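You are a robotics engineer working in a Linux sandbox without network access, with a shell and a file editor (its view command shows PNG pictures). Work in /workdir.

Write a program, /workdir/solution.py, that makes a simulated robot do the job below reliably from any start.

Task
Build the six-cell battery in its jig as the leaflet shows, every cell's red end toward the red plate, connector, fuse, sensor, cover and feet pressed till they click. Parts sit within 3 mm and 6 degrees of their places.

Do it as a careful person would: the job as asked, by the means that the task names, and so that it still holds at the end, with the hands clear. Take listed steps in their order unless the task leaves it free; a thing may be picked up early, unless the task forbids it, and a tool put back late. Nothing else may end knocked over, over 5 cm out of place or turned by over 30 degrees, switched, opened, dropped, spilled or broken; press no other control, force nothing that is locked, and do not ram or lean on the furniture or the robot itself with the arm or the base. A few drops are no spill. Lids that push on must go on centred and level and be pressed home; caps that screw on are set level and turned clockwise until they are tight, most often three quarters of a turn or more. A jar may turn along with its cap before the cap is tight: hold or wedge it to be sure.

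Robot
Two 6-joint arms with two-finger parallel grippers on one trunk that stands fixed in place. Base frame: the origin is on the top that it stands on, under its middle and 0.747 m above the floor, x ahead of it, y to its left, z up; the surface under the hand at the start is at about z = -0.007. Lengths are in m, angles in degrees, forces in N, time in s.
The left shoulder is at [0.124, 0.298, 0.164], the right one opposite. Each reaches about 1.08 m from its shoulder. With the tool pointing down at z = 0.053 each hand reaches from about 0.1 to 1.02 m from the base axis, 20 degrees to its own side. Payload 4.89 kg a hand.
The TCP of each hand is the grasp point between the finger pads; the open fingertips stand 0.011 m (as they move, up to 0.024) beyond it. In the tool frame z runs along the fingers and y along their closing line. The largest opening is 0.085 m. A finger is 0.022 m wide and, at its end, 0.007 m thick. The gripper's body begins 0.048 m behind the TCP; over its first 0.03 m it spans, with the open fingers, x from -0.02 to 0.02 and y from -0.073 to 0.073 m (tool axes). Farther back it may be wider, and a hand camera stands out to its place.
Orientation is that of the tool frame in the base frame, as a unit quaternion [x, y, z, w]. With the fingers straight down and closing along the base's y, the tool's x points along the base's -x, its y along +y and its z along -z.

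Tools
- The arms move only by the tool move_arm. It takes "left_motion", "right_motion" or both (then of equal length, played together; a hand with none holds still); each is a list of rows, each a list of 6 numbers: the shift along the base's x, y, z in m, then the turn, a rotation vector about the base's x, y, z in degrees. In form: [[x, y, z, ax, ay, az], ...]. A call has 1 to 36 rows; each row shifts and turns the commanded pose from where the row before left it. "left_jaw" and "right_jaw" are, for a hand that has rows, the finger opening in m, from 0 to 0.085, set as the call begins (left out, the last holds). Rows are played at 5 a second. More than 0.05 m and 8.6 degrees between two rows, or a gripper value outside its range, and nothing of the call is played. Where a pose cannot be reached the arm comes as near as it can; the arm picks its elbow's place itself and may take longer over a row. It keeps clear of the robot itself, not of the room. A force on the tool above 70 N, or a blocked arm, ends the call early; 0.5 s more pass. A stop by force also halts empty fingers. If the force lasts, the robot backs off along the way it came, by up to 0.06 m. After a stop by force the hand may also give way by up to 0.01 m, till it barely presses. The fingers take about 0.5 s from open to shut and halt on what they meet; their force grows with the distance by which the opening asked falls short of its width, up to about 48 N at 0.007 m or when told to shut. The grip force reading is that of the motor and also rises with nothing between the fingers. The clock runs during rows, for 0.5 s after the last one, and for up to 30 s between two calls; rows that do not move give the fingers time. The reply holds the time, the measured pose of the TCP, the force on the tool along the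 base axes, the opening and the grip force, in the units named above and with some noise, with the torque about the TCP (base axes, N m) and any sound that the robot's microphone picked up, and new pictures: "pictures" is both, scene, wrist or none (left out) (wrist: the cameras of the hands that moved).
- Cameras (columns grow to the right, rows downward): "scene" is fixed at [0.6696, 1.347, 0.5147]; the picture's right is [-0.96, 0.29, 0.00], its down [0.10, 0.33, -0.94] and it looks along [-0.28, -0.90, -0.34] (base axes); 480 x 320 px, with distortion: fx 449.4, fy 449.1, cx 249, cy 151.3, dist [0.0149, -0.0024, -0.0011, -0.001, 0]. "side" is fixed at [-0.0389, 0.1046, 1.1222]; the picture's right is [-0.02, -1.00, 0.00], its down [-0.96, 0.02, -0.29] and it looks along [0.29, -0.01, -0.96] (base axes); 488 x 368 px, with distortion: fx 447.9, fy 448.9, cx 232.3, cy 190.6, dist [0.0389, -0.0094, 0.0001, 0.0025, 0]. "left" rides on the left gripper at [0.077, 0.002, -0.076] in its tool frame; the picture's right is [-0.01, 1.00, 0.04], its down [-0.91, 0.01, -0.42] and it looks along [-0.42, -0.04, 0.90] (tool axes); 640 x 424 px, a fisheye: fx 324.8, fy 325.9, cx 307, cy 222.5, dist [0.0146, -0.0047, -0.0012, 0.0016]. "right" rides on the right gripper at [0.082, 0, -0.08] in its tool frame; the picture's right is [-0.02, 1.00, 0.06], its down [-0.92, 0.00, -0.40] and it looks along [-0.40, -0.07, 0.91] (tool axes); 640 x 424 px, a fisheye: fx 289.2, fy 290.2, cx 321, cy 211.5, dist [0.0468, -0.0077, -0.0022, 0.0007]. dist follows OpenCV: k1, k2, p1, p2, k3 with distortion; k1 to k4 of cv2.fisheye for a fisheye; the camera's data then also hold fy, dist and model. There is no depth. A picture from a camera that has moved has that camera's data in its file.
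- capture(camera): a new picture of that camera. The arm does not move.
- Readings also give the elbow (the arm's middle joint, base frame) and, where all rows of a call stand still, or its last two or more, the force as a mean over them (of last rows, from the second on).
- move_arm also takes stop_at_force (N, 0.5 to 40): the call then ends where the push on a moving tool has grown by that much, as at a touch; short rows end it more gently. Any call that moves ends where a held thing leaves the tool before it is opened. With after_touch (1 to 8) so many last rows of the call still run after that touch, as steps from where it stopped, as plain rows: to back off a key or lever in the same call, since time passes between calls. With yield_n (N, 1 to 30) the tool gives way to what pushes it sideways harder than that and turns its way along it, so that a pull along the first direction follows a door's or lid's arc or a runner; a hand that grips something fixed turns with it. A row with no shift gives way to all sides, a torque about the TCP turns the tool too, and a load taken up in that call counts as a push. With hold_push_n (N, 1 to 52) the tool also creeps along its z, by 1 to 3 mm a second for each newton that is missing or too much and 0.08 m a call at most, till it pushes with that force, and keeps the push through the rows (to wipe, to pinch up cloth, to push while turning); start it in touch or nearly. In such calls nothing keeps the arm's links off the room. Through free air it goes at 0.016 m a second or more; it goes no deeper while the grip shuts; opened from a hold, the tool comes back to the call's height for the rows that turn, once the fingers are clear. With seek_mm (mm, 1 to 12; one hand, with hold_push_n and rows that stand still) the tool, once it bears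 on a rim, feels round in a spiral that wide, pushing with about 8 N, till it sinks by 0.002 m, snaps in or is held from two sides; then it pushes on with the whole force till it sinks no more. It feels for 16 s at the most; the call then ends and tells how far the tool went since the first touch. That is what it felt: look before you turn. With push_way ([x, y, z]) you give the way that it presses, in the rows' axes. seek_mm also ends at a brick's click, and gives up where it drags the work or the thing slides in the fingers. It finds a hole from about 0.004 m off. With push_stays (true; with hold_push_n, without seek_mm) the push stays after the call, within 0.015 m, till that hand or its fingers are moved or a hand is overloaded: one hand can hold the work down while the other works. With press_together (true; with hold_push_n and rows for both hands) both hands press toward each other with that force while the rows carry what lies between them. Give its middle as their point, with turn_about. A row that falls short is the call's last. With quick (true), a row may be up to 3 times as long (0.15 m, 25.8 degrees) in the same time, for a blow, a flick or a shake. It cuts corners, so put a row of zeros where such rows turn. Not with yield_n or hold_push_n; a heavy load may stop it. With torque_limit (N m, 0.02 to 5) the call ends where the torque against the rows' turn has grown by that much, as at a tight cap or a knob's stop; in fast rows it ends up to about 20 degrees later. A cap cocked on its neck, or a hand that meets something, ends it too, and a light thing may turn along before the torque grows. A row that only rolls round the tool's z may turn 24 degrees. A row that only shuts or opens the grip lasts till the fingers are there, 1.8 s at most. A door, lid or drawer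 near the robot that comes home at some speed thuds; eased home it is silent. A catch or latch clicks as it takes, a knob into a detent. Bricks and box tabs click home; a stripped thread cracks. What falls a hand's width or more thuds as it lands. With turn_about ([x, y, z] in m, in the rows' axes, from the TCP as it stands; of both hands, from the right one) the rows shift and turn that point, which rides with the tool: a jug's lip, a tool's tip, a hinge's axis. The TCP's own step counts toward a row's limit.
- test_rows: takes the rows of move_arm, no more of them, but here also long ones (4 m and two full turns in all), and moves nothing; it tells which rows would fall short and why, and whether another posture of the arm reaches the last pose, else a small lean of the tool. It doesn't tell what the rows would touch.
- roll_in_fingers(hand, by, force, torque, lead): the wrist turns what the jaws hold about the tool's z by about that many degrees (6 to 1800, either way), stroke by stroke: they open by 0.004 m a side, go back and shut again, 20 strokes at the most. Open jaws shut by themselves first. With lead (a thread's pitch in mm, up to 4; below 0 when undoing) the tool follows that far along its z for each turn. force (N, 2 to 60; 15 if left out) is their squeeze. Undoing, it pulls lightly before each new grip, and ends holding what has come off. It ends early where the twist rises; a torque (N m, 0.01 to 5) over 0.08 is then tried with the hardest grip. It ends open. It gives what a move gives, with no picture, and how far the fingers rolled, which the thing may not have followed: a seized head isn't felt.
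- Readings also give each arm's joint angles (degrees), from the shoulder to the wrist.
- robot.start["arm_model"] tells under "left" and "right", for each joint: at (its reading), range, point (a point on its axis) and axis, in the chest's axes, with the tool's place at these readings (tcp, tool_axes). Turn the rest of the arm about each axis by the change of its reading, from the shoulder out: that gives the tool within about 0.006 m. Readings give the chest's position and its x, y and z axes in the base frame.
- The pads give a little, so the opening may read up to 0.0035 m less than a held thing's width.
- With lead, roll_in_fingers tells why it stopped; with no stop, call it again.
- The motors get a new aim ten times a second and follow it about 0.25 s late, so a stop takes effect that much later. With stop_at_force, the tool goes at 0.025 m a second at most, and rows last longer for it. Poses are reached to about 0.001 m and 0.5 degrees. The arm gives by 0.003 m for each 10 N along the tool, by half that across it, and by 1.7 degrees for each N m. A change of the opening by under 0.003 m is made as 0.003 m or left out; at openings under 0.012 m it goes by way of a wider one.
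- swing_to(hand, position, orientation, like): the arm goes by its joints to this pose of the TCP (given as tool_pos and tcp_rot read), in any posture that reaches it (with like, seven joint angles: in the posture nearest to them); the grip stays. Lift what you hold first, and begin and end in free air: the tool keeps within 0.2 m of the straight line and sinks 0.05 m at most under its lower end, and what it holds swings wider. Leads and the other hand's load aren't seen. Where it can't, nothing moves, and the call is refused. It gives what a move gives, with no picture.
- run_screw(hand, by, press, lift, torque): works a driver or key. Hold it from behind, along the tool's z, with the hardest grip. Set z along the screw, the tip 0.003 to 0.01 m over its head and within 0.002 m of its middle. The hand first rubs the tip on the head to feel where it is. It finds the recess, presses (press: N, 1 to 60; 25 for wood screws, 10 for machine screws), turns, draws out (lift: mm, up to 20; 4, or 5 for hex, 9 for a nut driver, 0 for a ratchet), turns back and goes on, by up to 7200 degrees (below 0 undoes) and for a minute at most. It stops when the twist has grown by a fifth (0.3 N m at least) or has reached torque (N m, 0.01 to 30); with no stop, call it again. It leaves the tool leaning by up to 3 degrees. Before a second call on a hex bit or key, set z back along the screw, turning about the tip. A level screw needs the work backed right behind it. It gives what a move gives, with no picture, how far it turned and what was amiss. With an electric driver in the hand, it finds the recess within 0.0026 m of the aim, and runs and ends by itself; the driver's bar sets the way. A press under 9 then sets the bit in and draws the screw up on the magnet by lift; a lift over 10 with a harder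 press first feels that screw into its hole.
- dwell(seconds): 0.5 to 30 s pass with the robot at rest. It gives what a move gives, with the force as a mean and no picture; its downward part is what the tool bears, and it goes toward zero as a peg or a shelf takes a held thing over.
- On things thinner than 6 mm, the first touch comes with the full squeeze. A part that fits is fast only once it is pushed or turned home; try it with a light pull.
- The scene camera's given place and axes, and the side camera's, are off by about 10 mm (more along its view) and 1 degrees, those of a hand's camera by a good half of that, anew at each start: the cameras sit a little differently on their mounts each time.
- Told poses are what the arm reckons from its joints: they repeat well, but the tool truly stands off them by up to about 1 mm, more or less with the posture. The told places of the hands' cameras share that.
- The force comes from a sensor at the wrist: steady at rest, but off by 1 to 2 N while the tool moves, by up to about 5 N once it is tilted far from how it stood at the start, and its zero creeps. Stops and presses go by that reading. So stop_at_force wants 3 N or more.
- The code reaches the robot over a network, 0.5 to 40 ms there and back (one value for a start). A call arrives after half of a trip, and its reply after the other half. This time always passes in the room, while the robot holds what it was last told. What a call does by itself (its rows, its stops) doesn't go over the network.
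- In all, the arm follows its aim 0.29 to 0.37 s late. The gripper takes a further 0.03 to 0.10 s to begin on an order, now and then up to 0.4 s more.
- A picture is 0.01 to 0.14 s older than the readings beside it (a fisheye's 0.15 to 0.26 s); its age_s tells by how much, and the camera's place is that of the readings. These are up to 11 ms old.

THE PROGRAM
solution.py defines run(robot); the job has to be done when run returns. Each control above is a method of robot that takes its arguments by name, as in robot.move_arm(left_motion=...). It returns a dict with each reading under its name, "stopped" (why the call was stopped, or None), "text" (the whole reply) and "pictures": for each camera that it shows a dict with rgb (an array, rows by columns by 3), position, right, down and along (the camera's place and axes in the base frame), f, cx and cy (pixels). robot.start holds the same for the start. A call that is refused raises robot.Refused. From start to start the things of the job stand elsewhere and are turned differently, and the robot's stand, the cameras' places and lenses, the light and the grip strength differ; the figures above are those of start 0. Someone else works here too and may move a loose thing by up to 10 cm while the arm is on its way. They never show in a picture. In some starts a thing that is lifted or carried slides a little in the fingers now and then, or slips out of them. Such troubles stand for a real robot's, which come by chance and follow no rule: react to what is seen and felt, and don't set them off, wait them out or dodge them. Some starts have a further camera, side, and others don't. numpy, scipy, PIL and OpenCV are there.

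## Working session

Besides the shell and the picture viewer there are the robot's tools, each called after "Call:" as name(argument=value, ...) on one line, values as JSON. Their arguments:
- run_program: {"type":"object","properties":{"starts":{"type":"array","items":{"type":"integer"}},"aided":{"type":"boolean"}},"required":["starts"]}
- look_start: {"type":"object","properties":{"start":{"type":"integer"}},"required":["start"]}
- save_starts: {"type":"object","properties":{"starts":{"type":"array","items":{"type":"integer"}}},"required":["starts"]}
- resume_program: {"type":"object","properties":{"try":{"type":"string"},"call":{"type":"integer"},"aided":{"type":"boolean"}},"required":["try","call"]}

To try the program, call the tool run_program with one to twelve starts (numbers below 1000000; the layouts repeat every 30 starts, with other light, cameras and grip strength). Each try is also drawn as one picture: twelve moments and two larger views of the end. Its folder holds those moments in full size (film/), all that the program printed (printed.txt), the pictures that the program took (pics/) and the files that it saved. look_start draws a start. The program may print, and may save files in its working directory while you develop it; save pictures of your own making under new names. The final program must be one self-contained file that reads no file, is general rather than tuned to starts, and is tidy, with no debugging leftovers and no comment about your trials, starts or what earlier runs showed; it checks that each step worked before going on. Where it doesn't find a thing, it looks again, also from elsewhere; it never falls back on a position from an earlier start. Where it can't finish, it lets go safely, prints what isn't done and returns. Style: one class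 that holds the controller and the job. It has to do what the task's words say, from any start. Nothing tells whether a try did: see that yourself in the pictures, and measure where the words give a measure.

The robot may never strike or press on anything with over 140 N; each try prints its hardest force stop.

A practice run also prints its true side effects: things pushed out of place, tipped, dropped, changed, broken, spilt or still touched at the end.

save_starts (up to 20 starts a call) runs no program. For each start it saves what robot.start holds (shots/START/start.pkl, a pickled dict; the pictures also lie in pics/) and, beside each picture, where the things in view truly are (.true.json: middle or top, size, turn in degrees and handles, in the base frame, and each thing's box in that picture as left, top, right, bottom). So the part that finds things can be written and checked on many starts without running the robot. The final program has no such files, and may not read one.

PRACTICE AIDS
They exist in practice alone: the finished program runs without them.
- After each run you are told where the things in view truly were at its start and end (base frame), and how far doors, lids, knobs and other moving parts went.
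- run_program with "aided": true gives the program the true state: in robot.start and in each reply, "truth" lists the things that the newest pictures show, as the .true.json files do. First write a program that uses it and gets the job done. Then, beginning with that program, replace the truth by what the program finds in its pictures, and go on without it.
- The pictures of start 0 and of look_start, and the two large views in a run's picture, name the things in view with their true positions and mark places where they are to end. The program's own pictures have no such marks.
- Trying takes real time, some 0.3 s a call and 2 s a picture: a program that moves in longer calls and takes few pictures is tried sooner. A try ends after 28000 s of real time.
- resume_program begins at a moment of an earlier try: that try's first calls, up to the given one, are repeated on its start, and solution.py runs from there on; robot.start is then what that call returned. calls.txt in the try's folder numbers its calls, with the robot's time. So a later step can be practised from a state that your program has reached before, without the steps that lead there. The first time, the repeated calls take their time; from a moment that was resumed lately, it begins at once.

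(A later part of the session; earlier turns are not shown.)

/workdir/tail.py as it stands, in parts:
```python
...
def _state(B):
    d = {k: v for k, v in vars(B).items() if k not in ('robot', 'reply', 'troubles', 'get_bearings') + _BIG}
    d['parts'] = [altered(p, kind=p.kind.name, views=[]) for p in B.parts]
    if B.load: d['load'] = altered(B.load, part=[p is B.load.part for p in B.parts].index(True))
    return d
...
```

```bash
cd /workdir; wc -l src/*
```

```text
   239 src/a_kin.py
   178 src/b_shape.py
   154 src/c_parts.py
   286 src/d_vis.py
   280 src/e_robot.py
   216 src/f_bench.py
   248 src/g_find.py
   149 src/h_plan.py
   369 src/i_job.py
  2119 total
```

```bash
cd /workdir && ps aux | grep t_stock | head; cat /tmp/bash_jobs.1000/73de95c927b8/std*; cat /tmp/stock.txt | cut -c1-200; cat t_stock.py; cat good_runs.txt
```

```text
agent    14308  0.0  0.1   5260  4240 ?        S    16:58   0:00 /bin/bash ./par.sh t_stock.py 0 1
agent    14309  0.0  0.0   5260  2180 ?        S    16:58   0:00 /bin/bash ./par.sh t_stock.py 0 1
agent    14519  0.0  0.0   4320  2652 ?        S    17:01   0:00 grep t_stock
close minus plate 67 [-0.81 -0.74 -0.63 -0.5  -0.36 -0.25 -0.21] [(-0.21, '023_start77', 233, 0.66, 
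close link plate 144 [-0.04  0.04  0.14  0.23  0.33  0.39  0.48] [(-0.04, '021_start73', 301, 0.67, 
survey minus plate 37 [-0.85 -0.6  -0.43 -0.31 -0.21 -0.12 -0.07] [(-0.07, '019_start52', 0, 0.12, 1
survey link plate 75 [0.02 0.08 0.15 0.21 0.29 0.38 0.42] [(0.02, '016_start48', 0, 0.8, 3.0), (0.06
020_start66 FALSE [] MISS [] low []
020_start65 FALSE [] MISS [] low []
020_start64 FALSE [] MISS [] low []
020_start63 FALSE [('foot', array([ 271., -447.]), 0.66)] MISS [] low []
020_start62 FALSE [] MISS [] low []
020_start61 FALSE [] MISS [] low []
020_start60 FALSE [] MISS [] low []
021_start73 FALSE [] MISS [] low [('board', 0.34)]
021_start72 FALSE [] MISS [] low []
021_start71 FALSE [] MISS [] low []
021_start70 FALSE [] MISS [] low [('minus', 0.28)]
021_start67 FALSE [('foot', array([ 282., -397.]), 0.59)] MISS [] low []
023_start79 FALSE [] MISS [] low []
023_start77 FALSE [] MISS [] low [('board', 0.4)]
023_start76 FALSE [] MISS [] low []
023_start68 FALSE [] MISS [] low []
024_start80 FALSE [] MISS [] low []
024_start82 FALSE [] MISS ['minus plate'] low []
024_start78 FALSE [] MISS [] low []
024_start119 FALSE [('foot', array([436., -37.]), 0.71), ('foot', array([435.,  32.]), 0.67)] MISS [] low [('link ', 0.34), ('board', 0.39)]
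024_start104 FALSE [] MISS [] low []
024_start103 FALSE [] MISS [] low []
"""whole take_stock on the survey views of runs"""
from sv import *
seen=set(); R=[]
for r in allruns(os.environ.get('R','01[5-9]'))[::-1]:
    if r[4:] not in seen: seen.add(r[4:]); R.append(r)
for r in R[int(sys.argv[1])::2]:
    try: B,W,T=survey(r)
    except Exception as e: print(r,repr(e)); continue
    B.parts=[]; B.dismissed=[]; B.take_stock(W)
    print(r,'FALSE',[(p.kind.name,(p.frame[:2,3]*1000).round(),round(float(p.trust),2)) for p in B.parts if not real(p,T)],'MISS',[k for k in B.kinds if B.missing(k)],'low',[(p.kind.name[:5],round(float(p.trust),2)) for p in B.parts if real(p,T) and p.trust<.4],flush=True)
016_start32
016_start33
016_start34
016_start36
016_start48
016_start51
017_start45
017_start46
017_start50
017_start52
017_start53
017_start54
017_start55
019_start52
019_start54
019_start56
019_start57
019_start58
019_start59
020_start60
020_start61
020_start62
020_start63
020_start64
020_start65
020_start66
021_start67
021_start70
021_start71
021_start72
021_start73
023_start104
023_start68
023_start76
023_start77
023_start79
015_start44
024_start103
024_start104
024_start119
024_start78
024_start80
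024_start82
```

```bash
cd /workdir && cat src/g_find.py
```

```text
    # ------------------------------------------------------------ finding parts

    def settled(self, model, frames):
        """The poses, raised or lowered till the model touches the bare bench; the very rim of a step doesn't count."""
        points = placed(frames, np.vstack([model.corners, model.points]))
        return shifted(frames, (under(self.footing, points) - points[..., 2]).max(-1)[..., None] * EZ)

    def beneath(self, part):
        """The loose parts over which a part has come to lie."""
        earlier = itertools.takewhile(lambda other: other is not part, self.parts)
        return [other for other in earlier if other.seat is None
                and overlap(altered(part, frame=shifted(part.frame, (other.frame - part.frame)[2, 3] * EZ)), other, 0.04, -MM)]

    def rest_on(self, props, views):
        """Counts some loose parts as bench for the search that follows; returns the views for it."""
        self.map_battery(props)
        return [discounted(view, props) for view in views]

    def cut_outs(self, kind, spot, views, skip=None):
        """Up to three near views of a spot from different sides, marked for a kind of part."""
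        points = np.vstack([spot + CORNERS * kind.model.half.max() * [0.6, 0.6, 0], [spot] * 4])
        rays = np.array([view.camera[:3, 3] - spot for view in views])
        worth = np.array([sample(view.clear, project(view, points)).mean() ** 3 for view in views]) * rays[:, 2] / dot(rays, rays) ** 1.5
        others = [(part.kind.model, part.frame) for part in without(self.parts, skip, *self.fixed) if np.linalg.norm(part.frame[:3, 3] - spot) < 0.3]
        chosen = []
        while not chosen or len(chosen) < 3 and worth.max() > 0:
            chosen.append(marked(altered(views[worth.argmax()], rim=self.rim), kind.model, spot, others))
            worth *= np.minimum(np.linalg.norm(unit(rays) - unit(rays[worth.argmax()]), axis=1), 0.7)
        return chosen

    def search(self, kind, spot, views):
        """For each way in which a kind of part can rest, its likeliest rough poses near a spot."""
        model, size = kind.model, kind.model.half.max()
        slope = min(50 * np.ptp(under(self.ground, spot + lattice((-size, size), (-size, size), 0, size / 6))) / size, 50) * (size < 0.06)

        def frames(values, rest):
            axes = turn(values[:, 2:3] * EZ) @ turn(values[:, 3:] @ [EX, EY]) @ rest
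            return self.settled(model, pose(spot + values[:, :2] @ [EX, EY], axes))

        found = []
        for rest in kind.rests:
            half, stride = np.abs(rest) @ model.half, 0.002 + size / 12
            values = self.chance.uniform(-1, 1, (int((100 + 6000 * size) * (1 + slope / 30)), 5)) * np.r_[0.8 * half[:2], 180, slope, slope]
            values[:int(100 + 6000 * size), 3:] = 0
            values[:, :2] = (turn(values[:, 2:3] * EZ)[:, :2, :2] @ values[:, :2, None])[..., 0]
            noise = np.r_[stride, stride, 75 * stride / size, np.minimum(0.14 / half[1::-1], 5) + slope / 8]
            for step in np.geomspace(1, 0.0004 / stride, int(6 + 110 * size)):
                trials = frames(values, rest)
                merit, share = pose_scores(model, trials, views)
                if step < 0.7 and share.max() < 0:
                    break
                merit -= np.abs(merit).max() * 0.015 * trials[:, 2, 3] / MM
                best = values[np.argsort(-merit)[:int(4 + 12 * step)]]
                change = self.chance.normal(0, step * noise, (80, 5)) * (self.chance.random((80, 5)) < 0.7)
                change[::5, 2] += 180
                values = np.vstack([best, self.chance.choice(best, 80) + change])
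            found += [frames(values[:1], rest)[0] @ pose(axes=flip) for flip in kind.flips if (rest @ flip - rest)[2, 2] > -0.7]
        return found

    def levelled(self, kind, frame):
        """The nearest pose in which a part rests without leaning."""
        ups = np.array([(rest @ flip @ twin)[2] for rest in kind.rests for flip in kind.flips for twin in kind.twins])
        up = frame[:3, :3] @ ups[np.argmax(ups @ frame[2, :3])]
        return self.settled(kind.model, nudged(frame, np.r_[0, 0, 0, unit(np.cross(up, EZ)) * np.degrees(np.arccos(min(up[2], 1)))]))

    def identify(self, kind, guesses, views, hops=0):
        """The part at the best of some poses once they are fitted; hops are further guesses made round the best."""
        model, found = kind.model, []
        jumps = np.r_[np.minimum(1 + 0.1 * model.half / MM, 7), np.minimum(0.15 / model.half[[1, 0, 0]], 8)]
        for guess in list(guesses) + [None] * hops:
            if guess is None:
                guess = found[0].frame @ nudged(pose(), self.chance.normal(0, jumps) * (self.chance.random(6) < (0.8, 0.4, 0.4, 0.4, 0.3, 0.3)))
            free = self.refine(model, guess, views)
            level = self.refine(model, self.levelled(kind, free[0]), views, SLIDING)
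            flat = np.ptp(under(self.ground, placed(level[0], model.points))) < MM
            fits = [(*level, 1), (*free, 0.5 if flat else 0.75)]
            if not flat:
                fits.append((*self.refine(model, self.settled(model, free[0]), views, SLIDING), 0.92))
            for (frame, support, odds), evidence, share in zip(fits, *pose_scores(model, np.array([fit[0] for fit in fits]), views)):
                found.append(Record(kind=kind, frame=frame, evidence=evidence * support ** 1.5 * odds, trust=share + support - 0.4, seat=None, presses=0))
            found.sort(key=lambda part: -part.evidence)
        rims = lettering(kind.rim, found[0].frame @ pose(axes=kind.twins), views) if kind.rim else []
        if rims and (np.mean(rims) < DARK_RIM) != (kind.colour == "black"):
            return altered(found[0], evidence=found[0].evidence / 2, trust=found[0].trust / 2)
        return found[0]

    def refine(self, model, frame, views, spread=(3, 3, 1.5, 4, 4, 5), windows=(5, 3, 2)):
        """The pose with the model's edges drawn onto those of the views, and how well they agree."""
        blockers = [(part.kind.model, part.frame) for part in self.fixed if box_gap(frame[:3, 3], part.frame, part.kind.model.half) < 0.02]
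        step, support = fit_edges(lambda values: [(view, view.camera, model, nudged(frame, values), blockers) for view in views],
                                  spread, windows)
        return nudged(frame, step), support.mean()

    def sightings(self, kind, views, count):
        """Searches the spots where the views show a kind's colour; the likeliest come first."""
        def hint(view):
            like = np.maximum(likeness(kind.colour, view.shades), likeness(kind.colour, view.shades, SIDE_LIGHT))
            return like * np.maximum(view.odd, 0.7 * dot(view.grain, view.grain) * view.sure * view.bench)

        chart, spots = self.top_view(views, hint, self.level + 0.01)
        taken = np.full(MAP_SHAPE, -1, np.float32)
        for part in without(self.parts, *self.fixed):
            stamp(taken, part.kind.model, part.frame)
        chart[widened(taken[::2, ::2], 4) > -1] = 0
        size = kind.model.half.max()
        chart = cv2.GaussianBlur(chart, (0, 0), min(size / (5 * MM), 5))
        peaks = np.flatnonzero((chart == widened(chart, int(6 + 150 * size))) & (chart > 0.06 * chart.max() + 0.005))
        peaks = peaks[np.argsort(-chart.flat[peaks])[:count]]
        for spot in spots.reshape(-1, 3)[peaks]:
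            near = self.cut_outs(kind, spot, views)
            part = self.identify(kind, self.search(kind, spot, near), near)
            part.trust -= 1.2 * np.linalg.norm(near[0].camera[:3, 3] - spot) * (len(near) == 1)
            part.trust -= 0.15 * sum(name == kind.name and np.linalg.norm(part.frame[:3, 3] - place) < 0.015 for name, place in self.dismissed)
            part.trust -= 0.3 * sum(any(overlap(part, other, share, 0) for other in self.loose()) for share in (0.05, 0.4))
            yield part

    def missing(self, name):
        return max(len(self.kinds[name].seats) - sum(part.kind.name == name for part in self.parts), 0)

    def take_stock(self, views, faintest=0.27):
        """Adds the missing parts that the views show; where kinds compete for a spot the better fit wins."""
        large, bright = ("cover", "shell"), ("plus plate", "fuse", "sensor")
        for names, least, heaped in ((large, 0.3, False), (large, 0.3, True), (("cell",), 0.4, False), (bright, 0.45, False),
                                     (self.kinds, 0.5, False), (self.kinds, 0.5, True), (self.kinds, faintest, False)):
            shown = self.rest_on(self.loose() * heaped, views)
            found = [part for name in names if self.missing(name)
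                     for part in self.sightings(self.kinds[name], shown, self.missing(name) + (16 if least == faintest else 6))
                     if part.trust > min(least, 0.27)]
            rivals = []
            for part in sorted(found, key=lambda part: -part.evidence):
                group = next((group for group in rivals if overlap(part, group[0])), None)
                if group:
                    group.append(part)
                else:
                    rivals.append([part])
            wanted = [name for name in names for _ in range(self.missing(name))]
            picks = [[next((part for part in group if part.kind.name == name), None) for group in rivals] for name in wanted]
            merits = np.array([[part.trust * max(part.evidence, 1) / max(group[0].evidence, 1) if part else 0
                                for part, group in zip(row, rivals)] for row in picks], ndmin=2)
            self.parts += [picks[row][column] for row, column in zip(*linear_sum_assignment(-merits)) if merits[row, column] > least]

    def look_round(self, spot):
        """Adds the missing parts that two wide views of a spot show."""
        first = self.look(spot, None, 12, 0.29)
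        second = self.look(spot, heading(spot - first.camera[:3, 3]) + 70, 22, 0.29)
        self.take_stock([self.read(first), self.read(second)], 0.4)

    def find_again(self, part, spot):
        """Forgets where a part was, and looks for it round a spot."""
        self.parts = without(self.parts, part)
        self.look_round(spot)

    def check_place(self, frame, half):
        """Looks for parts that have come to lie within a box; each is taken for the nearest one of its kind."""
        known, self.parts = self.parts, self.fitted()
        try:
            self.look_round(frame[:3, 3])
            seen, strays = self.loose(), self.loose_within(frame, half)
        finally:
            self.parts = known
        for stray in strays:
            alike = sorted(self.loose(stray.kind.name), key=lambda part: np.linalg.norm((part.frame - stray.frame)[:3, 3]))
            if alike and (overlap(stray, alike[0]) or not self.missing(stray.kind.name)):
                self.parts = without(self.parts, alike[0])
        self.parts = self.parts + strays
        for part in seen:
            if self.missing(part.kind.name) and not any(overlap(part, other, 0.05) for other in self.parts):
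                self.parts.append(part)

    def fetch(self, name):
        """The likeliest and nearest loose part of a kind; while none is known, the ways of searching take turns."""
        for _ in range(3):
            if not self.loose(name):
                next(self.searches)()
        if not self.loose(name):
            raise RuntimeError(f"no {name} was found")
        return min(self.loose(name), key=lambda part: np.linalg.norm(part.frame[:3, 3] - BASE[self.hand]) - 3 * min(part.trust, 0.5))

    def review(self):
        """Looks closely at the parts for which a missing one may have been mistaken."""
        for part in [part for name in LOOK_ALIKES for part in self.loose(name)]:
            with contextlib.suppress(RuntimeError):
                if any(map(self.missing, LOOK_ALIKES)):
                    self.examine(part)

    def search_bench(self):
        self.take_stock([self.read(view) for view in self.survey(self.chance.uniform(-3, 15))], 0.15)

    def comb(self):
        """Searches the trays and the jig, on which some parts hardly show, with close and slanting views."""
        views = []
        for spot in placed(self.jig, COMBED):
            with contextlib.suppress(RuntimeError):
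                views.append(self.read(self.look(spot, self.chance.uniform(0, 360), 32, 0.2)))
        self.take_stock(views, 0.15)

    def recognise(self, kind, part, views):
        """What close views show of a kind of part at the place of a known one."""
        spot = part.frame[:3, 3]
        views = self.cut_outs(kind, spot, views, part)
        seats = [shifted(self.seat_pose(kind, seat), proud * EZ) for seat in self.free_seats(kind) for proud in (0, 0.004, 0.008)]
        guesses = [frame for frame in [part.frame] + seats if np.linalg.norm(frame[:3, 3] - spot) < 0.03]
        found = self.identify(kind, self.search(kind, spot, views) + guesses, views, 14)
        if kind.sign:
            found.frame = self.right_way_round(kind, found.frame, views)
        if kind.axis is not None:
            rolled = found.frame @ pose(axes=turn(np.outer(range(0, 360, 2), kind.axis)))
            found.frame = rolled[np.argmax(rolled[:, 2, 2] - rolled[:, 2, 0])]
        return found

    def examine(self, part):
        """Pins a loose part down, what it is and which way round it lies, from close views on both its long sides and on an end."""
        kind, spot = part.kind, part.frame[:3, 3]
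        side = heading(part.frame[:3, 0 if abs(part.frame[2, 0]) < 0.7 else 2]) + 90 + self.chance.uniform(-15, 15)
        side += 180 * (abs(wrapped(side - heading(self.aim[self.hand][:3, 0]))) > 90)
        end = 90 * np.sign(wrapped(heading(BASE[self.hand] - spot) - side))
        views = [self.read(self.look(spot, side + way, slant, 0.145 + 0.4 * kind.model.half[0])) for way, slant in ((0, 38), (end, 20), (180, 38))]
        views = self.rest_on(self.beneath(part), views)
        found = self.recognise(kind, part, views)
        if kind.name in LOOK_ALIKES and found.trust < 0.7:
            rivals = [self.recognise(self.kinds[name], part, views) for name in LOOK_ALIKES if name != kind.name and self.free_seats(self.kinds[name])]
            found = max([rival for rival in rivals if rival.trust > 0.35 and rival.evidence > 1.3 * found.evidence] or [found], key=lambda each: each.evidence)
        if found.kind is not kind or found.trust < (0.19 if part.presses or self.seat_under(found) is None else 0.05):
            self.parts += [found] * (found.kind is not kind and not any(overlap(found, other) for other in self.parts if other.kind is found.kind))
            self.find_again(part, spot)
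            self.dismissed.append((kind.name, spot))
            raise RuntimeError(f"the {kind.name} wasn't where it had been seen")
        part.frame, part.trust = found.frame, found.trust

    def right_way_round(self, kind, frame, views):
        """Of the poses with the same outline, the one that puts a part's print where the views show it."""
        def clearness(flip):
            marks = lettering(kind.sign, flip @ pose(axes=kind.twins), views)
            return max(marks + [0.9] * int(flip[2, 2] < -0.7), default=1 + 0.05 * flip[2, 2])

        best = max(frame @ pose(axes=np.array(kind.flips)), key=clearness)
        return self.identify(kind, [best], views).frame

    def confirm(self, part, view):
        """Corrects a part's pose from the hand that is about to take it."""
        kind, spot = part.kind, part.frame[:3, 3]
        views = self.cut_outs(kind, spot, self.rest_on(self.beneath(part), [view]), part)
        frame, support = self.refine(kind.model, part.frame, views, SLIDING, (6, 4, 3, 2))
        if support + pose_scores(kind.model, frame[None], views)[1][0] < 0.42:
            self.find_again(part, spot)
            raise RuntimeError(f"the {kind.name} has moved")
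        part.frame = frame
```

```bash
cd /workdir && cat src/i_job.py
```

```text
    # ------------------------------------------------------------ handling

    def pick(self, plan):
        """Takes hold of a part as planned."""
        part, hand = plan.part, plan.hand
        hover = self.hovering(part.frame @ plan.grasp, 0.015)
        wide = self.best_room(hand, hover[None])[0] > 0.009
        self.confirm(part, self.read(self.picture(hover, hand, WIDEST if wide else plan.opening)))
        relief, grip = widened(self.relief(part), 1), part.frame @ plan.grasp
        spare, spare_open = (headroom(relief, grip, gripper_points(opening)) for opening in (plan.width, plan.opening))
        self.move(hand, jaw=plan.opening, rest=1)
        early = self.move(hand, [shifted(grip, 0.022 * EZ)], rest=2, stop_at_force=LIGHT_PUSH)
        feel = spare_open + 0.002 if min(spare, spare_open) < 0.0018 else 0
        touch = 0.022 if early else self.lower(grip, 0.003, feel)
        if touch is not None:
            if touch > 0.003:
                self.doubts.append((part.frame, part.kind.model.half + 0.04))
                raise RuntimeError(f"a finger landed on something beside the {part.kind.name}")
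            part.frame = shifted(part.frame, np.clip(touch + spare_open, -0.002, 0.002) * EZ)
            stretch = (tip_reach(plan.opening) - tip_reach(plan.width)) * grip[2, 2]
            grip = shifted(grip, (touch + stretch + np.clip(spare - 0.0005, 0.0002, 0.0015)) * EZ)
        if feel or touch is not None:
            self.move(hand, [grip])
        self.move(hand, jaw=plan.width - SQUEEZE, rest=3)
        if not self.holds(plan):
            raise RuntimeError(f"the fingers didn't close on the {part.kind.name}")
        planned = inverse(plan.grasp)
        self.load = altered(plan, held=shifted(planned, (inverse(self.tool(hand)) @ part.frame - planned)[:3, 3] * [1, 0, 1]))

    def sight_load(self, view):
        """Measures how the part sits in the fingers, where it may have slid; most likely that is downward."""
        load, view = self.load, self.read(frame_view(altered(view), self.mount[view.hand], 0))
        if not self.holds(load):
            raise RuntimeError(f"the {load.part.kind.name} has slipped out")
        model = load.part.kind.model
        ends = with_edges(model, np.abs(unit(model.spans) @ load.held[0, :3]) < 0.8)
        view.odd[:], view.sure[:] = np.maximum(view.odd, 0.6), 1
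        view = marked(altered(view, rim=self.rim), model, (view.tool @ load.held)[:3, 3], ())
        spread = 1, 0.15, 2, 0.3, min(2, 0.02 / np.abs(load.held[0, :3] * model.half).max()), 0.3

        def fit(shape, start, windows):
            step, support = fit_edges(lambda step: [(view, view.camera, shape, view.tool @ nudged(load.held, start + step), ())], spread, windows)
            return start + step, support[0]

        starts = [(x, 0, z, 0, 0, 0) for x, z in SLIDES]
        if load.part.kind.name == "board":
            starts += [step_between(load.held, pose(axes=turn(EZ, twist)) @ load.held) for twist in (4, -4)]
        steps, supports = map(np.array, zip(*[fit(model, start, (4, 3, 2, 1.5)) for start in starts]))
        merits = supports + [fit(ends, step, ())[1] for step in steps] + pose_scores(ends, view.tool @ nudged(load.held, steps), [view])[1]
        doubts = np.minimum(0.06 * np.abs(steps[:, 0]), 0.35) + np.maximum(0.02 * steps[:, 2], -0.12 * steps[:, 2]) + 0.1 * np.abs(steps[:, 5])
        load.held = nudged(load.held, steps[np.argmax(merits - doubts)])

    def sight_jig(self, view):
        """Measures the shell's place in the jig; returns the correction for where this arm reckons the jig to be."""
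        host = (self.fitted("cover") + self.fitted("shell"))[:1]
        fronts = [(part.kind.model, part.frame) for part in self.fitted()]
        if self.load:
            fronts.append((self.load.part.kind.model, view.tool @ self.load.held))

        def unpack(values):
            return [nudged(self.jig, step) @ inverse(self.jig) for step in (values[:6], np.r_[values[6:8], 0, 0, 0, values[8]])]

        def scene(values):
            error, slide = unpack(values)
            return [(view, view.camera, self.jig_shape, error @ self.jig, fronts)] + [
                (view, view.camera, part.kind.model, error @ slide @ part.frame, [each for each in fronts if each[1] is not part.frame]) for part in host]

        values, _ = fit_edges(scene, (1, 1, 0.5, 0.15, 0.15, 0.3, 0.3, 0.3, 0.15), (5, 3, 2, 1.5))
        error, slide = unpack(values)
        for part in self.fitted():
            part.frame = slide @ part.frame
        return error

    def set_down(self, goal):
        """Puts the held part down on the bench at a pose."""
        hand, load = self.hand, self.load
        self.sight_load(self.picture(self.hovering(goal @ inverse(load.held), 0.015)))
        hover, touch = self.aim[hand], self.lower(goal @ inverse(load.held), 0.005, 0.004)
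        if touch is not None and touch > 0.006:
            self.doubts.append((goal, load.part.kind.model.half + 0.04))
            self.move(hand, [hover])
            raise RuntimeError(f"something lies where the {load.part.kind.name} was to go")
        self.load, load.part.frame, load.part.presses = None, goal, 0
        self.move(hand, jaw=load.width + RELEASE, rest=2)
        self.move(hand, [self.hovering(self.aim[hand])], load.opening)

    def feel_in(self, place, clear, mouth, beyond):
        """Lowers the held part toward its place, and beside it for as long as it lands on a rim.

        Returns the place over which it has entered, or None.
        """
        hand, touches = self.hand, []
        spots = shifted(place, PECKS @ place[:3, :2].T * (MM, MM, 0))
        for count in range(len(spots) + 1):
            rim = max([0] + [each for each in touches if each < clear + 0.005])
            inside = max(mouth, min(mouth + 0.0015, rim - 0.0007), min(mouth + 0.004, rim - 0.0045))
            last = count == len(spots) or min(touches, default=inside) < inside
            spot = spots[np.argmin(touches + 0.3 * MM * np.linalg.norm(PECKS[:count], axis=1)) if last else count]
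            above = shifted(spot, (max([clear] + touches) + 0.003) * EZ)
            self.move(hand, [shifted(self.aim[hand], max((above - self.aim[hand])[2, 3], 0) * EZ), above], rest=1)
            touch = self.lower(spot, clear + MM, beyond, ENTRY_FORCE)
            if touch is None or self.clicked or touch < inside + 0.0007 * last:
                return spot
            if last or count > 3 and min(touches) > clear + 0.005:
                return None
            touches.append(touch)

    def insert(self):
        """Puts the held part into its seat."""
        load, hand = self.load, self.hand
        kind, relief = load.part.kind, widened(self.relief(load.part), 1)
        entry = -headroom(widened(relief, 4), load.goal, np.vstack([kind.model.corners, kind.model.middles]))
        self.go(hand, self.hovering(load.goal @ inverse(load.held), 0.015))
        self.clicked = False
        for _ in range(2):
            if self.move(hand, [shifted(load.goal @ inverse(load.held), (entry + 0.008) * EZ)], stop_at_force=ENTRY_FORCE):
                self.rise(0.005)
            view = self.picture()
            self.sight_load(view)
            error = self.sight_jig(view)
            load.goal = error @ self.seat_pose(kind, load.seat) @ load.twin
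            place = load.goal @ inverse(load.held)
            spare = headroom(relief, inverse(error) @ place, gripper_points(load.width, load.width + RELEASE)) - MM
            drop = max(-spare, 0)
            entered = self.feel_in(shifted(place, drop * EZ), entry - drop, max(kind.catch - drop, 0.0024), np.clip(spare, 0, 0.006))
            if entered is not None:
                return self.push_home(shifted(entered, -drop * EZ), -spare - MM / 2, error)
            gap = entry + 0.008 - (self.aim[hand] - place)[2, 3]
            self.rise(max(gap, 0.004))
            if gap < 0.003:
                break
        self.doubts.append(self.site)
        raise RuntimeError(f"the {kind.name} didn't go into its seat")

    def push_home(self, place, floor, error):
        """Pushes on the held part, which has entered its seat, lets go of it, and presses it if it hasn't clicked.

        From here on it is never pulled back, as it might take the shell with it.
        """
        load, self.load = self.load, None
        part, kind = load.part, load.part.kind
        part.frame = self.seat_pose(kind, load.seat)
        self.bear_down(place, *((HARDEST_PUSH, max(floor, -0.006)) if kind.catch else (LIGHT_PUSH, max(floor, 0) + MM)))
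        self.move(self.hand, jaw=load.width + RELEASE, rest=2)
        self.rise(0.03)
        self.press(part, load.seat, error)

    def press(self, part, seat, error):
        """Feels whether a part is down in its seat, and presses it with the shut fingers till it is or till it clicks."""
        hand, kind = self.hand, part.kind
        frame, proud = self.seat_pose(kind, seat), 0
        if not (kind.catch and self.clicked):
            tops = self.pressing_poses(hand, part, placed(frame, kind.crown), [heading(self.aim[hand][:3, 1]) - 90])
            if not len(tops):
                raise RuntimeError(f"the {hand} hand can't press the {kind.name}")
            top = error @ tops[0]
            self.move(hand, [shifted(top, 0.024 * EZ)], 0, rest=2)
            proud, part.presses = self.lower(top, 0.009, 0.004), part.presses + 1
            if proud is not None and kind.catch and -0.0025 < proud < 0.011:
                proud = self.bear_down(top, HARDEST_PUSH, -0.003)
            elif proud is not None and 0.0015 < proud < 0.011:
                self.bear_down(top, 2 * LIGHT_PUSH, MM)
                self.rise(0.012)
                proud = self.lower(top, 0.009, 0.004)
            self.rise(0.012)
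        silent = kind.catch and not self.clicked
        if proud is not None and abs(proud) < (0.0012 * (part.presses > 1) if silent else 0.0025):
            if silent:
                print(f"The {kind.name} is pressed right down, but no click was heard.")
            part.frame, part.seat = frame, seat
            self.map_battery()
        self.move(hand, [self.hovering(self.aim[hand], 0.015)])
        if part.seat is None:
            self.doubts += [self.site] * bool(part.presses == 2 or proud is None or proud > 0.006)
            raise RuntimeError(f"the {kind.name} isn't home in its seat")

    def pressing_poses(self, hand, part, spot, headings, leans=(12, 22)):
        """Poses, the most upright first, in which a hand's shut fingers bear on a spot of a part and on nothing else."""
        slants = [(0, 0)] + [lean * np.array(way) for lean in leans for way in ((1, 0), (-1, 0), (0, 1), (0, -1))]
        tools = []
        for (lean, roll), way, shift in itertools.product(slants, headings, (0, 4, -4)):
            axes = turn(EZ, way) @ turn(EY, lean) @ turn(EX, roll) @ DOWN
            corner = np.r_[-np.sign(axes[2, :2].round(2)) * (PAD_WIDTH / 2, PAD_THICKNESS), tip_reach(0)]
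            tools.append(pose(spot - axes @ corner + axes[:, 0] * (MM, MM, 0) * shift, axes))
        tools = np.array(tools)
        free = headroom(widened(self.relief(part), 2), tools, gripper_points(0)) > -MM / 2
        return tools[free & (self.ease(hand, tools, 0) > -1)]

    def press_in_place(self, part, seat):
        """Presses home a part that lies in a seat without being held."""
        self.clicked = False
        for hand in (self.hand, OTHER[self.hand]):
            frame = self.seat_pose(part.kind, seat)
            for top in self.pressing_poses(hand, part, placed(frame, part.kind.crown), heading(frame[:3, 0]) + np.array([0, 180, 90, -90]))[:1]:
                return self.press(part, seat, self.sight_jig(self.picture(self.hovering(top, 0.015), hand, 0.06)))
        raise RuntimeError(f"no hand reaches the {part.kind.name}")

    def drags(self, part):
        """Ways to draw a part along the bench toward more room, as (hand, pose on its top, shift), best first."""
        model, relief = part.kind.model, self.relief(part)
        points = placed(part.frame, np.vstack([model.corners, model.points]))
        pulls = turn(np.outer(range(0, 360, 20), EZ)) @ EX * DRAG
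        track = points + (np.linspace(0.2, 1, 9)[:, None] * pulls[:, None])[:, :, None]
        free = (under(-widened(-relief, 1), track) - track[..., 2]).max((1, 2)) < 0.0015
        hemmed = (under(widened(relief, 14), track[:, -1]) > points[:, 2].min() + 0.002).mean(1)
        nearest = np.min([np.linalg.norm((track[:, -1] - foot)[..., :2], axis=-1) for foot in (*BASE.values(), 0)], (0, 2))
        spots = placed(part.frame, np.outer((0, 0.6, -0.6), model.half * EX))
        spots[:, 2] = under(widened(self.relief(), 3), spots)
        ways = []
        for hand, spot in itertools.product(SIDE, spots):
            tops, whim = self.pressing_poses(hand, part, spot, range(0, 360, 30), (15, 30, 45)), self.chance.normal(0, 0.15)
            for pull, gain in zip(pulls[free], (np.minimum(nearest, 0.25) - 0.02 * hemmed)[free]) if len(tops) else ():
                ease = np.minimum(self.ease(hand, tops, 0), self.ease(hand, shifted(tops, pull), 0))
                merits = 60 * gain + ease - tops[:, 2, 2] + 200 * (spot - spots[0]) @ pull + whim
                able = (ease > -1) & (headroom(relief, shifted(tops, pull), gripper_points(0)) > 0)
                ways += [(merit, hand, top, pull) for merit, top in zip(merits[able], tops[able])]
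        return [way[1:] for way in sorted(ways, key=lambda way: -way[0])]

    def drag(self, part):
        """Draws a part that can't be gripped where it lies a little way along, under the shut fingers."""
        for hand, top, pull in self.drags(part)[:1]:
            self.go(hand, self.hovering(top, 0.015), 0)
            self.move(hand, [shifted(top, 0.02 * EZ)], rest=2)
            touch = self.lower(top, 0.006, 0.006)
            if touch is not None:
                self.move(hand, shifted(top, (touch - MM) * EZ + np.outer(np.linspace(0, 1, 12), pull)), stop_at_force=2 * LIGHT_PUSH)
                part.frame = shifted(part.frame, (self.aim[hand] - top)[:3, 3] * [1, 1, 0])
            return self.move(hand, [shifted(self.aim[hand], 0.015 * EZ), self.hovering(self.aim[hand], 0.015)])
        raise RuntimeError(f"there is no way to take the {part.kind.name}")

    def hand_over(self):
        """Passes the held part to the other hand, which takes it by its faces."""
        give, take = self.load, self.load.taker
        self.sight_load(self.picture(give.goal @ give.grasp))
        grip = shifted(take.grip, (self.tool(give.hand) @ give.held - give.goal)[:3, 3])
        clear = pose(-0.04 * EZ)
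        self.go(take.hand, grip @ clear, take.opening)
        if not self.move(take.hand, [grip], stop_at_force=TOUCH_FORCE):
            self.move(take.hand, jaw=0, rest=3)
        passed = self.holds(take) and self.holds(give)
        leaves, self.load = (give, altered(take, held=inverse(take.grasp))) if passed else (take, give)
        self.move(leaves.hand, jaw=leaves.width + 0.014, rest=2)
        self.move(leaves.hand, [self.aim[leaves.hand] @ clear @ clear])
        self.hand = self.load.hand
        if not passed:
            raise RuntimeError(f"the other hand didn't get the {give.part.kind.name}")

    def let_go(self):
        """Draws the hand up, and puts back what it still holds."""
        with contextlib.suppress(RuntimeError):
            if not self.load:
                self.move(self.hand, jaw=self.opening(self.hand) + 0.006, rest=1)
            self.move(self.hand, [shifted(self.aim[self.hand], 0.015 * EZ), self.hovering(self.aim[self.hand], 0.015)])
        if self.load:
            self.put_back()

    def recover(self, knock):
        """After a failed step, lets go, and looks for the leaflet if it may have been shifted and for what has slipped out."""
        load, tool = self.load, self.aim[self.hand]
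        slipped = load and not self.holds(load)
        if slipped:
            self.load, load.part.frame = None, self.settled(load.part.kind.model, tool @ load.held)
        self.let_go()
        self.knocks += knock
        if self.knocks > 2:
            raise RuntimeError("the arms keep running into something")
        with contextlib.suppress(RuntimeError):
            if knock or box_gap(tool[:3, 3], *self.boxes[0]) < 0.06:
                self.draw_up()
                self.find_leaflet()
            if slipped and (load.seat is None or np.linalg.norm((load.part.frame - load.goal)[:2, 3]) > 0.01):
                self.find_again(load.part, load.part.frame[:3, 3])

    def put_back(self):
        """Puts the held part down where it was taken, else on a free spot, else right below the hand."""
        hand, load = self.hand, self.load
        model, carried = load.part.kind.model, self.aim[hand] @ load.held
        spare = pose(np.array(self.free_spots(load.part, self.relief(load.part))), self.levelled(load.part.kind, carried)[:3, :3])
        for goal in [load.part.frame] * all(part is not load.part for part in self.in_the_way()) + list(self.settled(model, spare)):
            with contextlib.suppress(RuntimeError):
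                if self.load and self.holds(load):
                    self.set_down(goal)
        if self.load:
            load.part.frame = self.settled(model, self.aim[hand] @ load.held)
            with contextlib.suppress(RuntimeError):
                self.lower(load.part.frame @ inverse(load.held))
            self.load = None
            with contextlib.suppress(RuntimeError):
                self.move(hand, jaw=load.width + RELEASE, rest=2)
                self.rise(0.05)

    # ------------------------------------------------------------ the job

    def advance(self, part, stages):
        """Makes one move with a loose part, or with a neighbour that hems it in."""
        kind = part.kind
        self.examine(part)
        seat = self.seat_under(part) if 0 in stages else None
        if seat is not None and not part.presses and not kind.sign:
            return self.press_in_place(part, seat)
        plan = self.plan(part, part.frame, stages)
        if not plan:
            neighbours = without(self.loose_within(part.frame, kind.model.half + 0.025), part)
            if seat is not None:
                return self.press_in_place(part, seat)
            if not neighbours or 0 not in stages:
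                self.failed = []
                return self.drag(part)
            return self.advance(neighbours[self.chance.integers(len(neighbours))], (1, 2, 3))
        self.failed.append((plan.hand, part.frame @ plan.grasp))
        self.pick(plan)
        place = plan.goal @ inverse(self.load.held)
        if seat is not None and seat == plan.seat and kind.catch > (part.frame - plan.goal)[2, 3] > -kind.catch:
            self.clicked, self.idle = False, self.force()
            return self.push_home(place, -0.003, pose())
        self.move(self.hand, [shifted(self.aim[self.hand], 0.015 * EZ), self.hovering(self.aim[self.hand], 0.015)])
        if plan.taker:
            self.hand_over()
        if plan.seat is None:
            self.set_down(plan.goal)
        else:
            self.insert()
        self.failed.pop()

    def loose_within(self, frame, half):
        return [part for part in self.loose() if box_gap(placed(part.frame, part.kind.model.points), frame, half).min() < 0]

    def in_the_way(self):
        """The loose parts that lie where the battery is built, and the large ones that lie on others."""
        return self.loose_within(*self.site) + [part for part in self.loose("shell") + self.loose("cover") if self.beneath(part)]

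    def fit(self, name):
        """Fits all parts of a kind, after clearing the jig of others."""
        kind, self.failed = self.kinds[name], []
        self.searches = itertools.cycle((self.search_bench, self.review, self.comb))
        for _ in range(32 + 4 * len(kind.seats)):
            if not self.free_seats(kind):
                return
            try:
                while self.doubts:
                    self.check_place(*self.doubts.pop())
                strays = sorted(self.in_the_way(), key=lambda part: (not self.beneath(part), part.kind is kind))
                part = strays[0] if strays else self.fetch(name)
                self.advance(part, range(any(stray.kind is not kind for stray in strays), 4))
            except self.troubles as trouble:
                print(f"{name}: {trouble}")
                self.recover(isinstance(trouble, InterruptedError))
        if self.free_seats(kind):
            raise RuntimeError(f"the {name} couldn't be fitted")

    def build(self):
        """Does the job step by step, draws the hands away, and tells what is left undone."""
        names = [name for step in STEPS for name in step]
        try:
            self.get_bearings()
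            while names:
                self.fit(names[0])
                names.pop(0)
        except self.troubles as trouble:
            print(f"Stopping: {trouble}")
        with contextlib.suppress(*self.troubles):
            self.let_go()
            self.rise(0.08)
        print("Not fitted: " + ", ".join(names) if names else "The battery is built.")


def run(robot):
    BatteryBuilder(robot).build()
```

```bash
cd /workdir && sed -i "s/('robot', 'reply', 'troubles', 'get_bearings')/('robot', 'reply', 'troubles', 'get_bearings', 'searches')/" tail.py && grep -n "searches" tail.py | cut -c1-150; grep stock runs/024_start82*/log.txt | cut -c1-600 | head -5; sed -n 1,60p src/e_robot.py
```

```text
40:    d = {k: v for k, v in vars(B).items() if k not in ('robot', 'reply', 'troubles', 'get_bearings', 'searches') + _BIG}
85 90s stock cover [452 182] 1.10; shell [487 394] 0.91; cell [229 -338] 1.11; cell [378 -418] 1.10; cell [54 -177] 1.08; cell [339 -232] 0.96; cell [266 -255] 1.03; cell [283 -448] 1.05; plus [174 297] 0.92; fuse [438 -105] 1.07; senso [388 -350] 0.99; link [331 311] 0.64; link [310 492] 0.66; conne [344 -344] 1.02; foot [456 24] 0.80; foot [133 28] 0.67; board [483 -321] 0.47 MISSING ['minus plate']
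91 125s stock cover [452 182] 1.19; shell [488 395] 0.84; cell [339 -231] 0.93; cell [266 -254] 0.87; cell [54 -176] 0.83; plus [175 296] 0.95; fuse [438 -105] 1.08; senso [388 -349] 1.00; link [331 310] 0.77; board [483 -318] 0.54; conne [343 -344] 0.84; foot [455 24] 0.86; foot [80 -141] 0.55 MISSING ['minus plate', 'link plate', 'cell']
195 248s stock minus [610 253] 0.53 MISSING []


# ---------------------------------------------------------------- the controller and the job

SURVEY = ((-84, 0.3), (-62, 0.36), (-36, 0.36), (-10, 0.36), (16, 0.36), (42, 0.36), (68, 0.36))
COMBED = np.array([(x, y, 0) for x in (-0.38, -0.25, -0.07, 0.07, 0.25, 0.38) for y in ((-0.03, 0.1) if abs(x) > 0.1 else (0, 0))])
UNSEEN = [(pose((0.5, -1.12, 0)), np.array([2, 0.5, 2])), (pose((1, 0, 0)), np.array([0.5, 2, 0.295]))]
SLIDING = (3, 3, 0.01, 0.01, 0.01, 4)
BLIND_HEIGHT, TRAVEL_HEIGHT, BERTH, STEEPEST = 0.34, 0.042, 0.02, -0.44
TOUCH_FORCE, ENTRY_FORCE, LIGHT_PUSH, HARDEST_PUSH = 4.5, 8, 12, 58
PECKS = np.array([(0, 0), (1.4, 0), (-1.4, 0), (0, 1.2), (0, -1.2), (2.8, 0), (-2.8, 0), (1.5, 1.3), (-1.5, -1.3), (1.5, -1.3), (-1.5, 1.3)])
SLIDES = (0, 0), (0, 2.5), (0, 5), (3, 0), (-3, 0), (5.5, 0), (-5.5, 0), (8, 0), (-8, 0)
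SQUEEZE, RELEASE, DRAG = 0.008, 0.004, 0.035


class BatteryBuilder:
    """Drives both arms and builds the battery.

    A step that fails raises RuntimeError and is tried anew; an arm that runs into something raises InterruptedError.
    """

    def __init__(self, robot):
        self.robot, self.reply = robot, robot.start
        self.troubles = RuntimeError, InterruptedError, ValueError, IndexError, robot.Refused
        self.chance = np.random.default_rng(0)
        self.mount = {hand: pose() for hand in SIDE}
        self.offset = {hand: np.zeros(3) for hand in SIDE}
        self.aim = {hand: self.tool(hand) for hand in SIDE}
        self.balance, self.rays, self.lens = {}, {}, {}
        self.level, self.scale, self.knocks = 0.0, 1.0, 0
        self.parts, self.failed, self.dismissed, self.doubts = [], [], [], []
        self.boxes = UNSEEN
        self.readings, self.refused = {hand: 1 for hand in SIDE}, {hand: [] for hand in SIDE}
        self.hand, self.load, self.clicked, self.idle = "right", None, False, np.zeros(3)

    # ------------------------------------------------------------ moving

    def tool(self, hand):
        return pose(self.reply[hand + "_tool_pos"] + self.offset[hand], Rotation.from_quat(self.reply[hand + "_tcp_rot"]).as_matrix())

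    def opening(self, hand):
        return self.reply[hand + "_opening"]

    def force(self):
        return np.array(self.reply[self.hand + "_contact_force"])

    def holds(self, plan):
        """Whether the fingers stand as far apart as the part that they are to hold is wide."""
        return max(plan.width - 0.004, 0.4 * plan.width) < self.opening(plan.hand) < plan.width + 0.003

    def passable(self, hand, targets):
        """Asks the robot whether a hand can go through poses, and notes where it can't."""
        poses = rows_through(self.aim[hand], targets)[1]
        poses = poses[np.linspace(0, len(poses) - 1, min(len(poses), 37)).round().astype(int)]
        rows = [(step_between(first, second) * ROW_UNITS).tolist() for first, second in zip(poses, poses[1:])]
        text = self.robot.test_rows(**{hand + "_motion": rows})["text"] if rows else ""
        short = re.search(hand + r" hand would fall short\D*(\d+)", text)
        if short:
            self.refused[hand].append((poses[int(short[1])], self.aim[OTHER[hand]], "other arm" in text))
        return not short
```

```bash
cd /workdir && sleep 150; tail -n +23 /tmp/stock.txt | grep -v "FALSE \[\] MISS \[\] low \[\]" | cut -c1-200; wc -l /tmp/stock.txt; cat /tmp/bash_jobs.1000/73de95c927b8/rc
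```

```text
22 /tmp/stock.txtcat: /tmp/bash_jobs.1000/73de95c927b8/rc: No such file or directory
```

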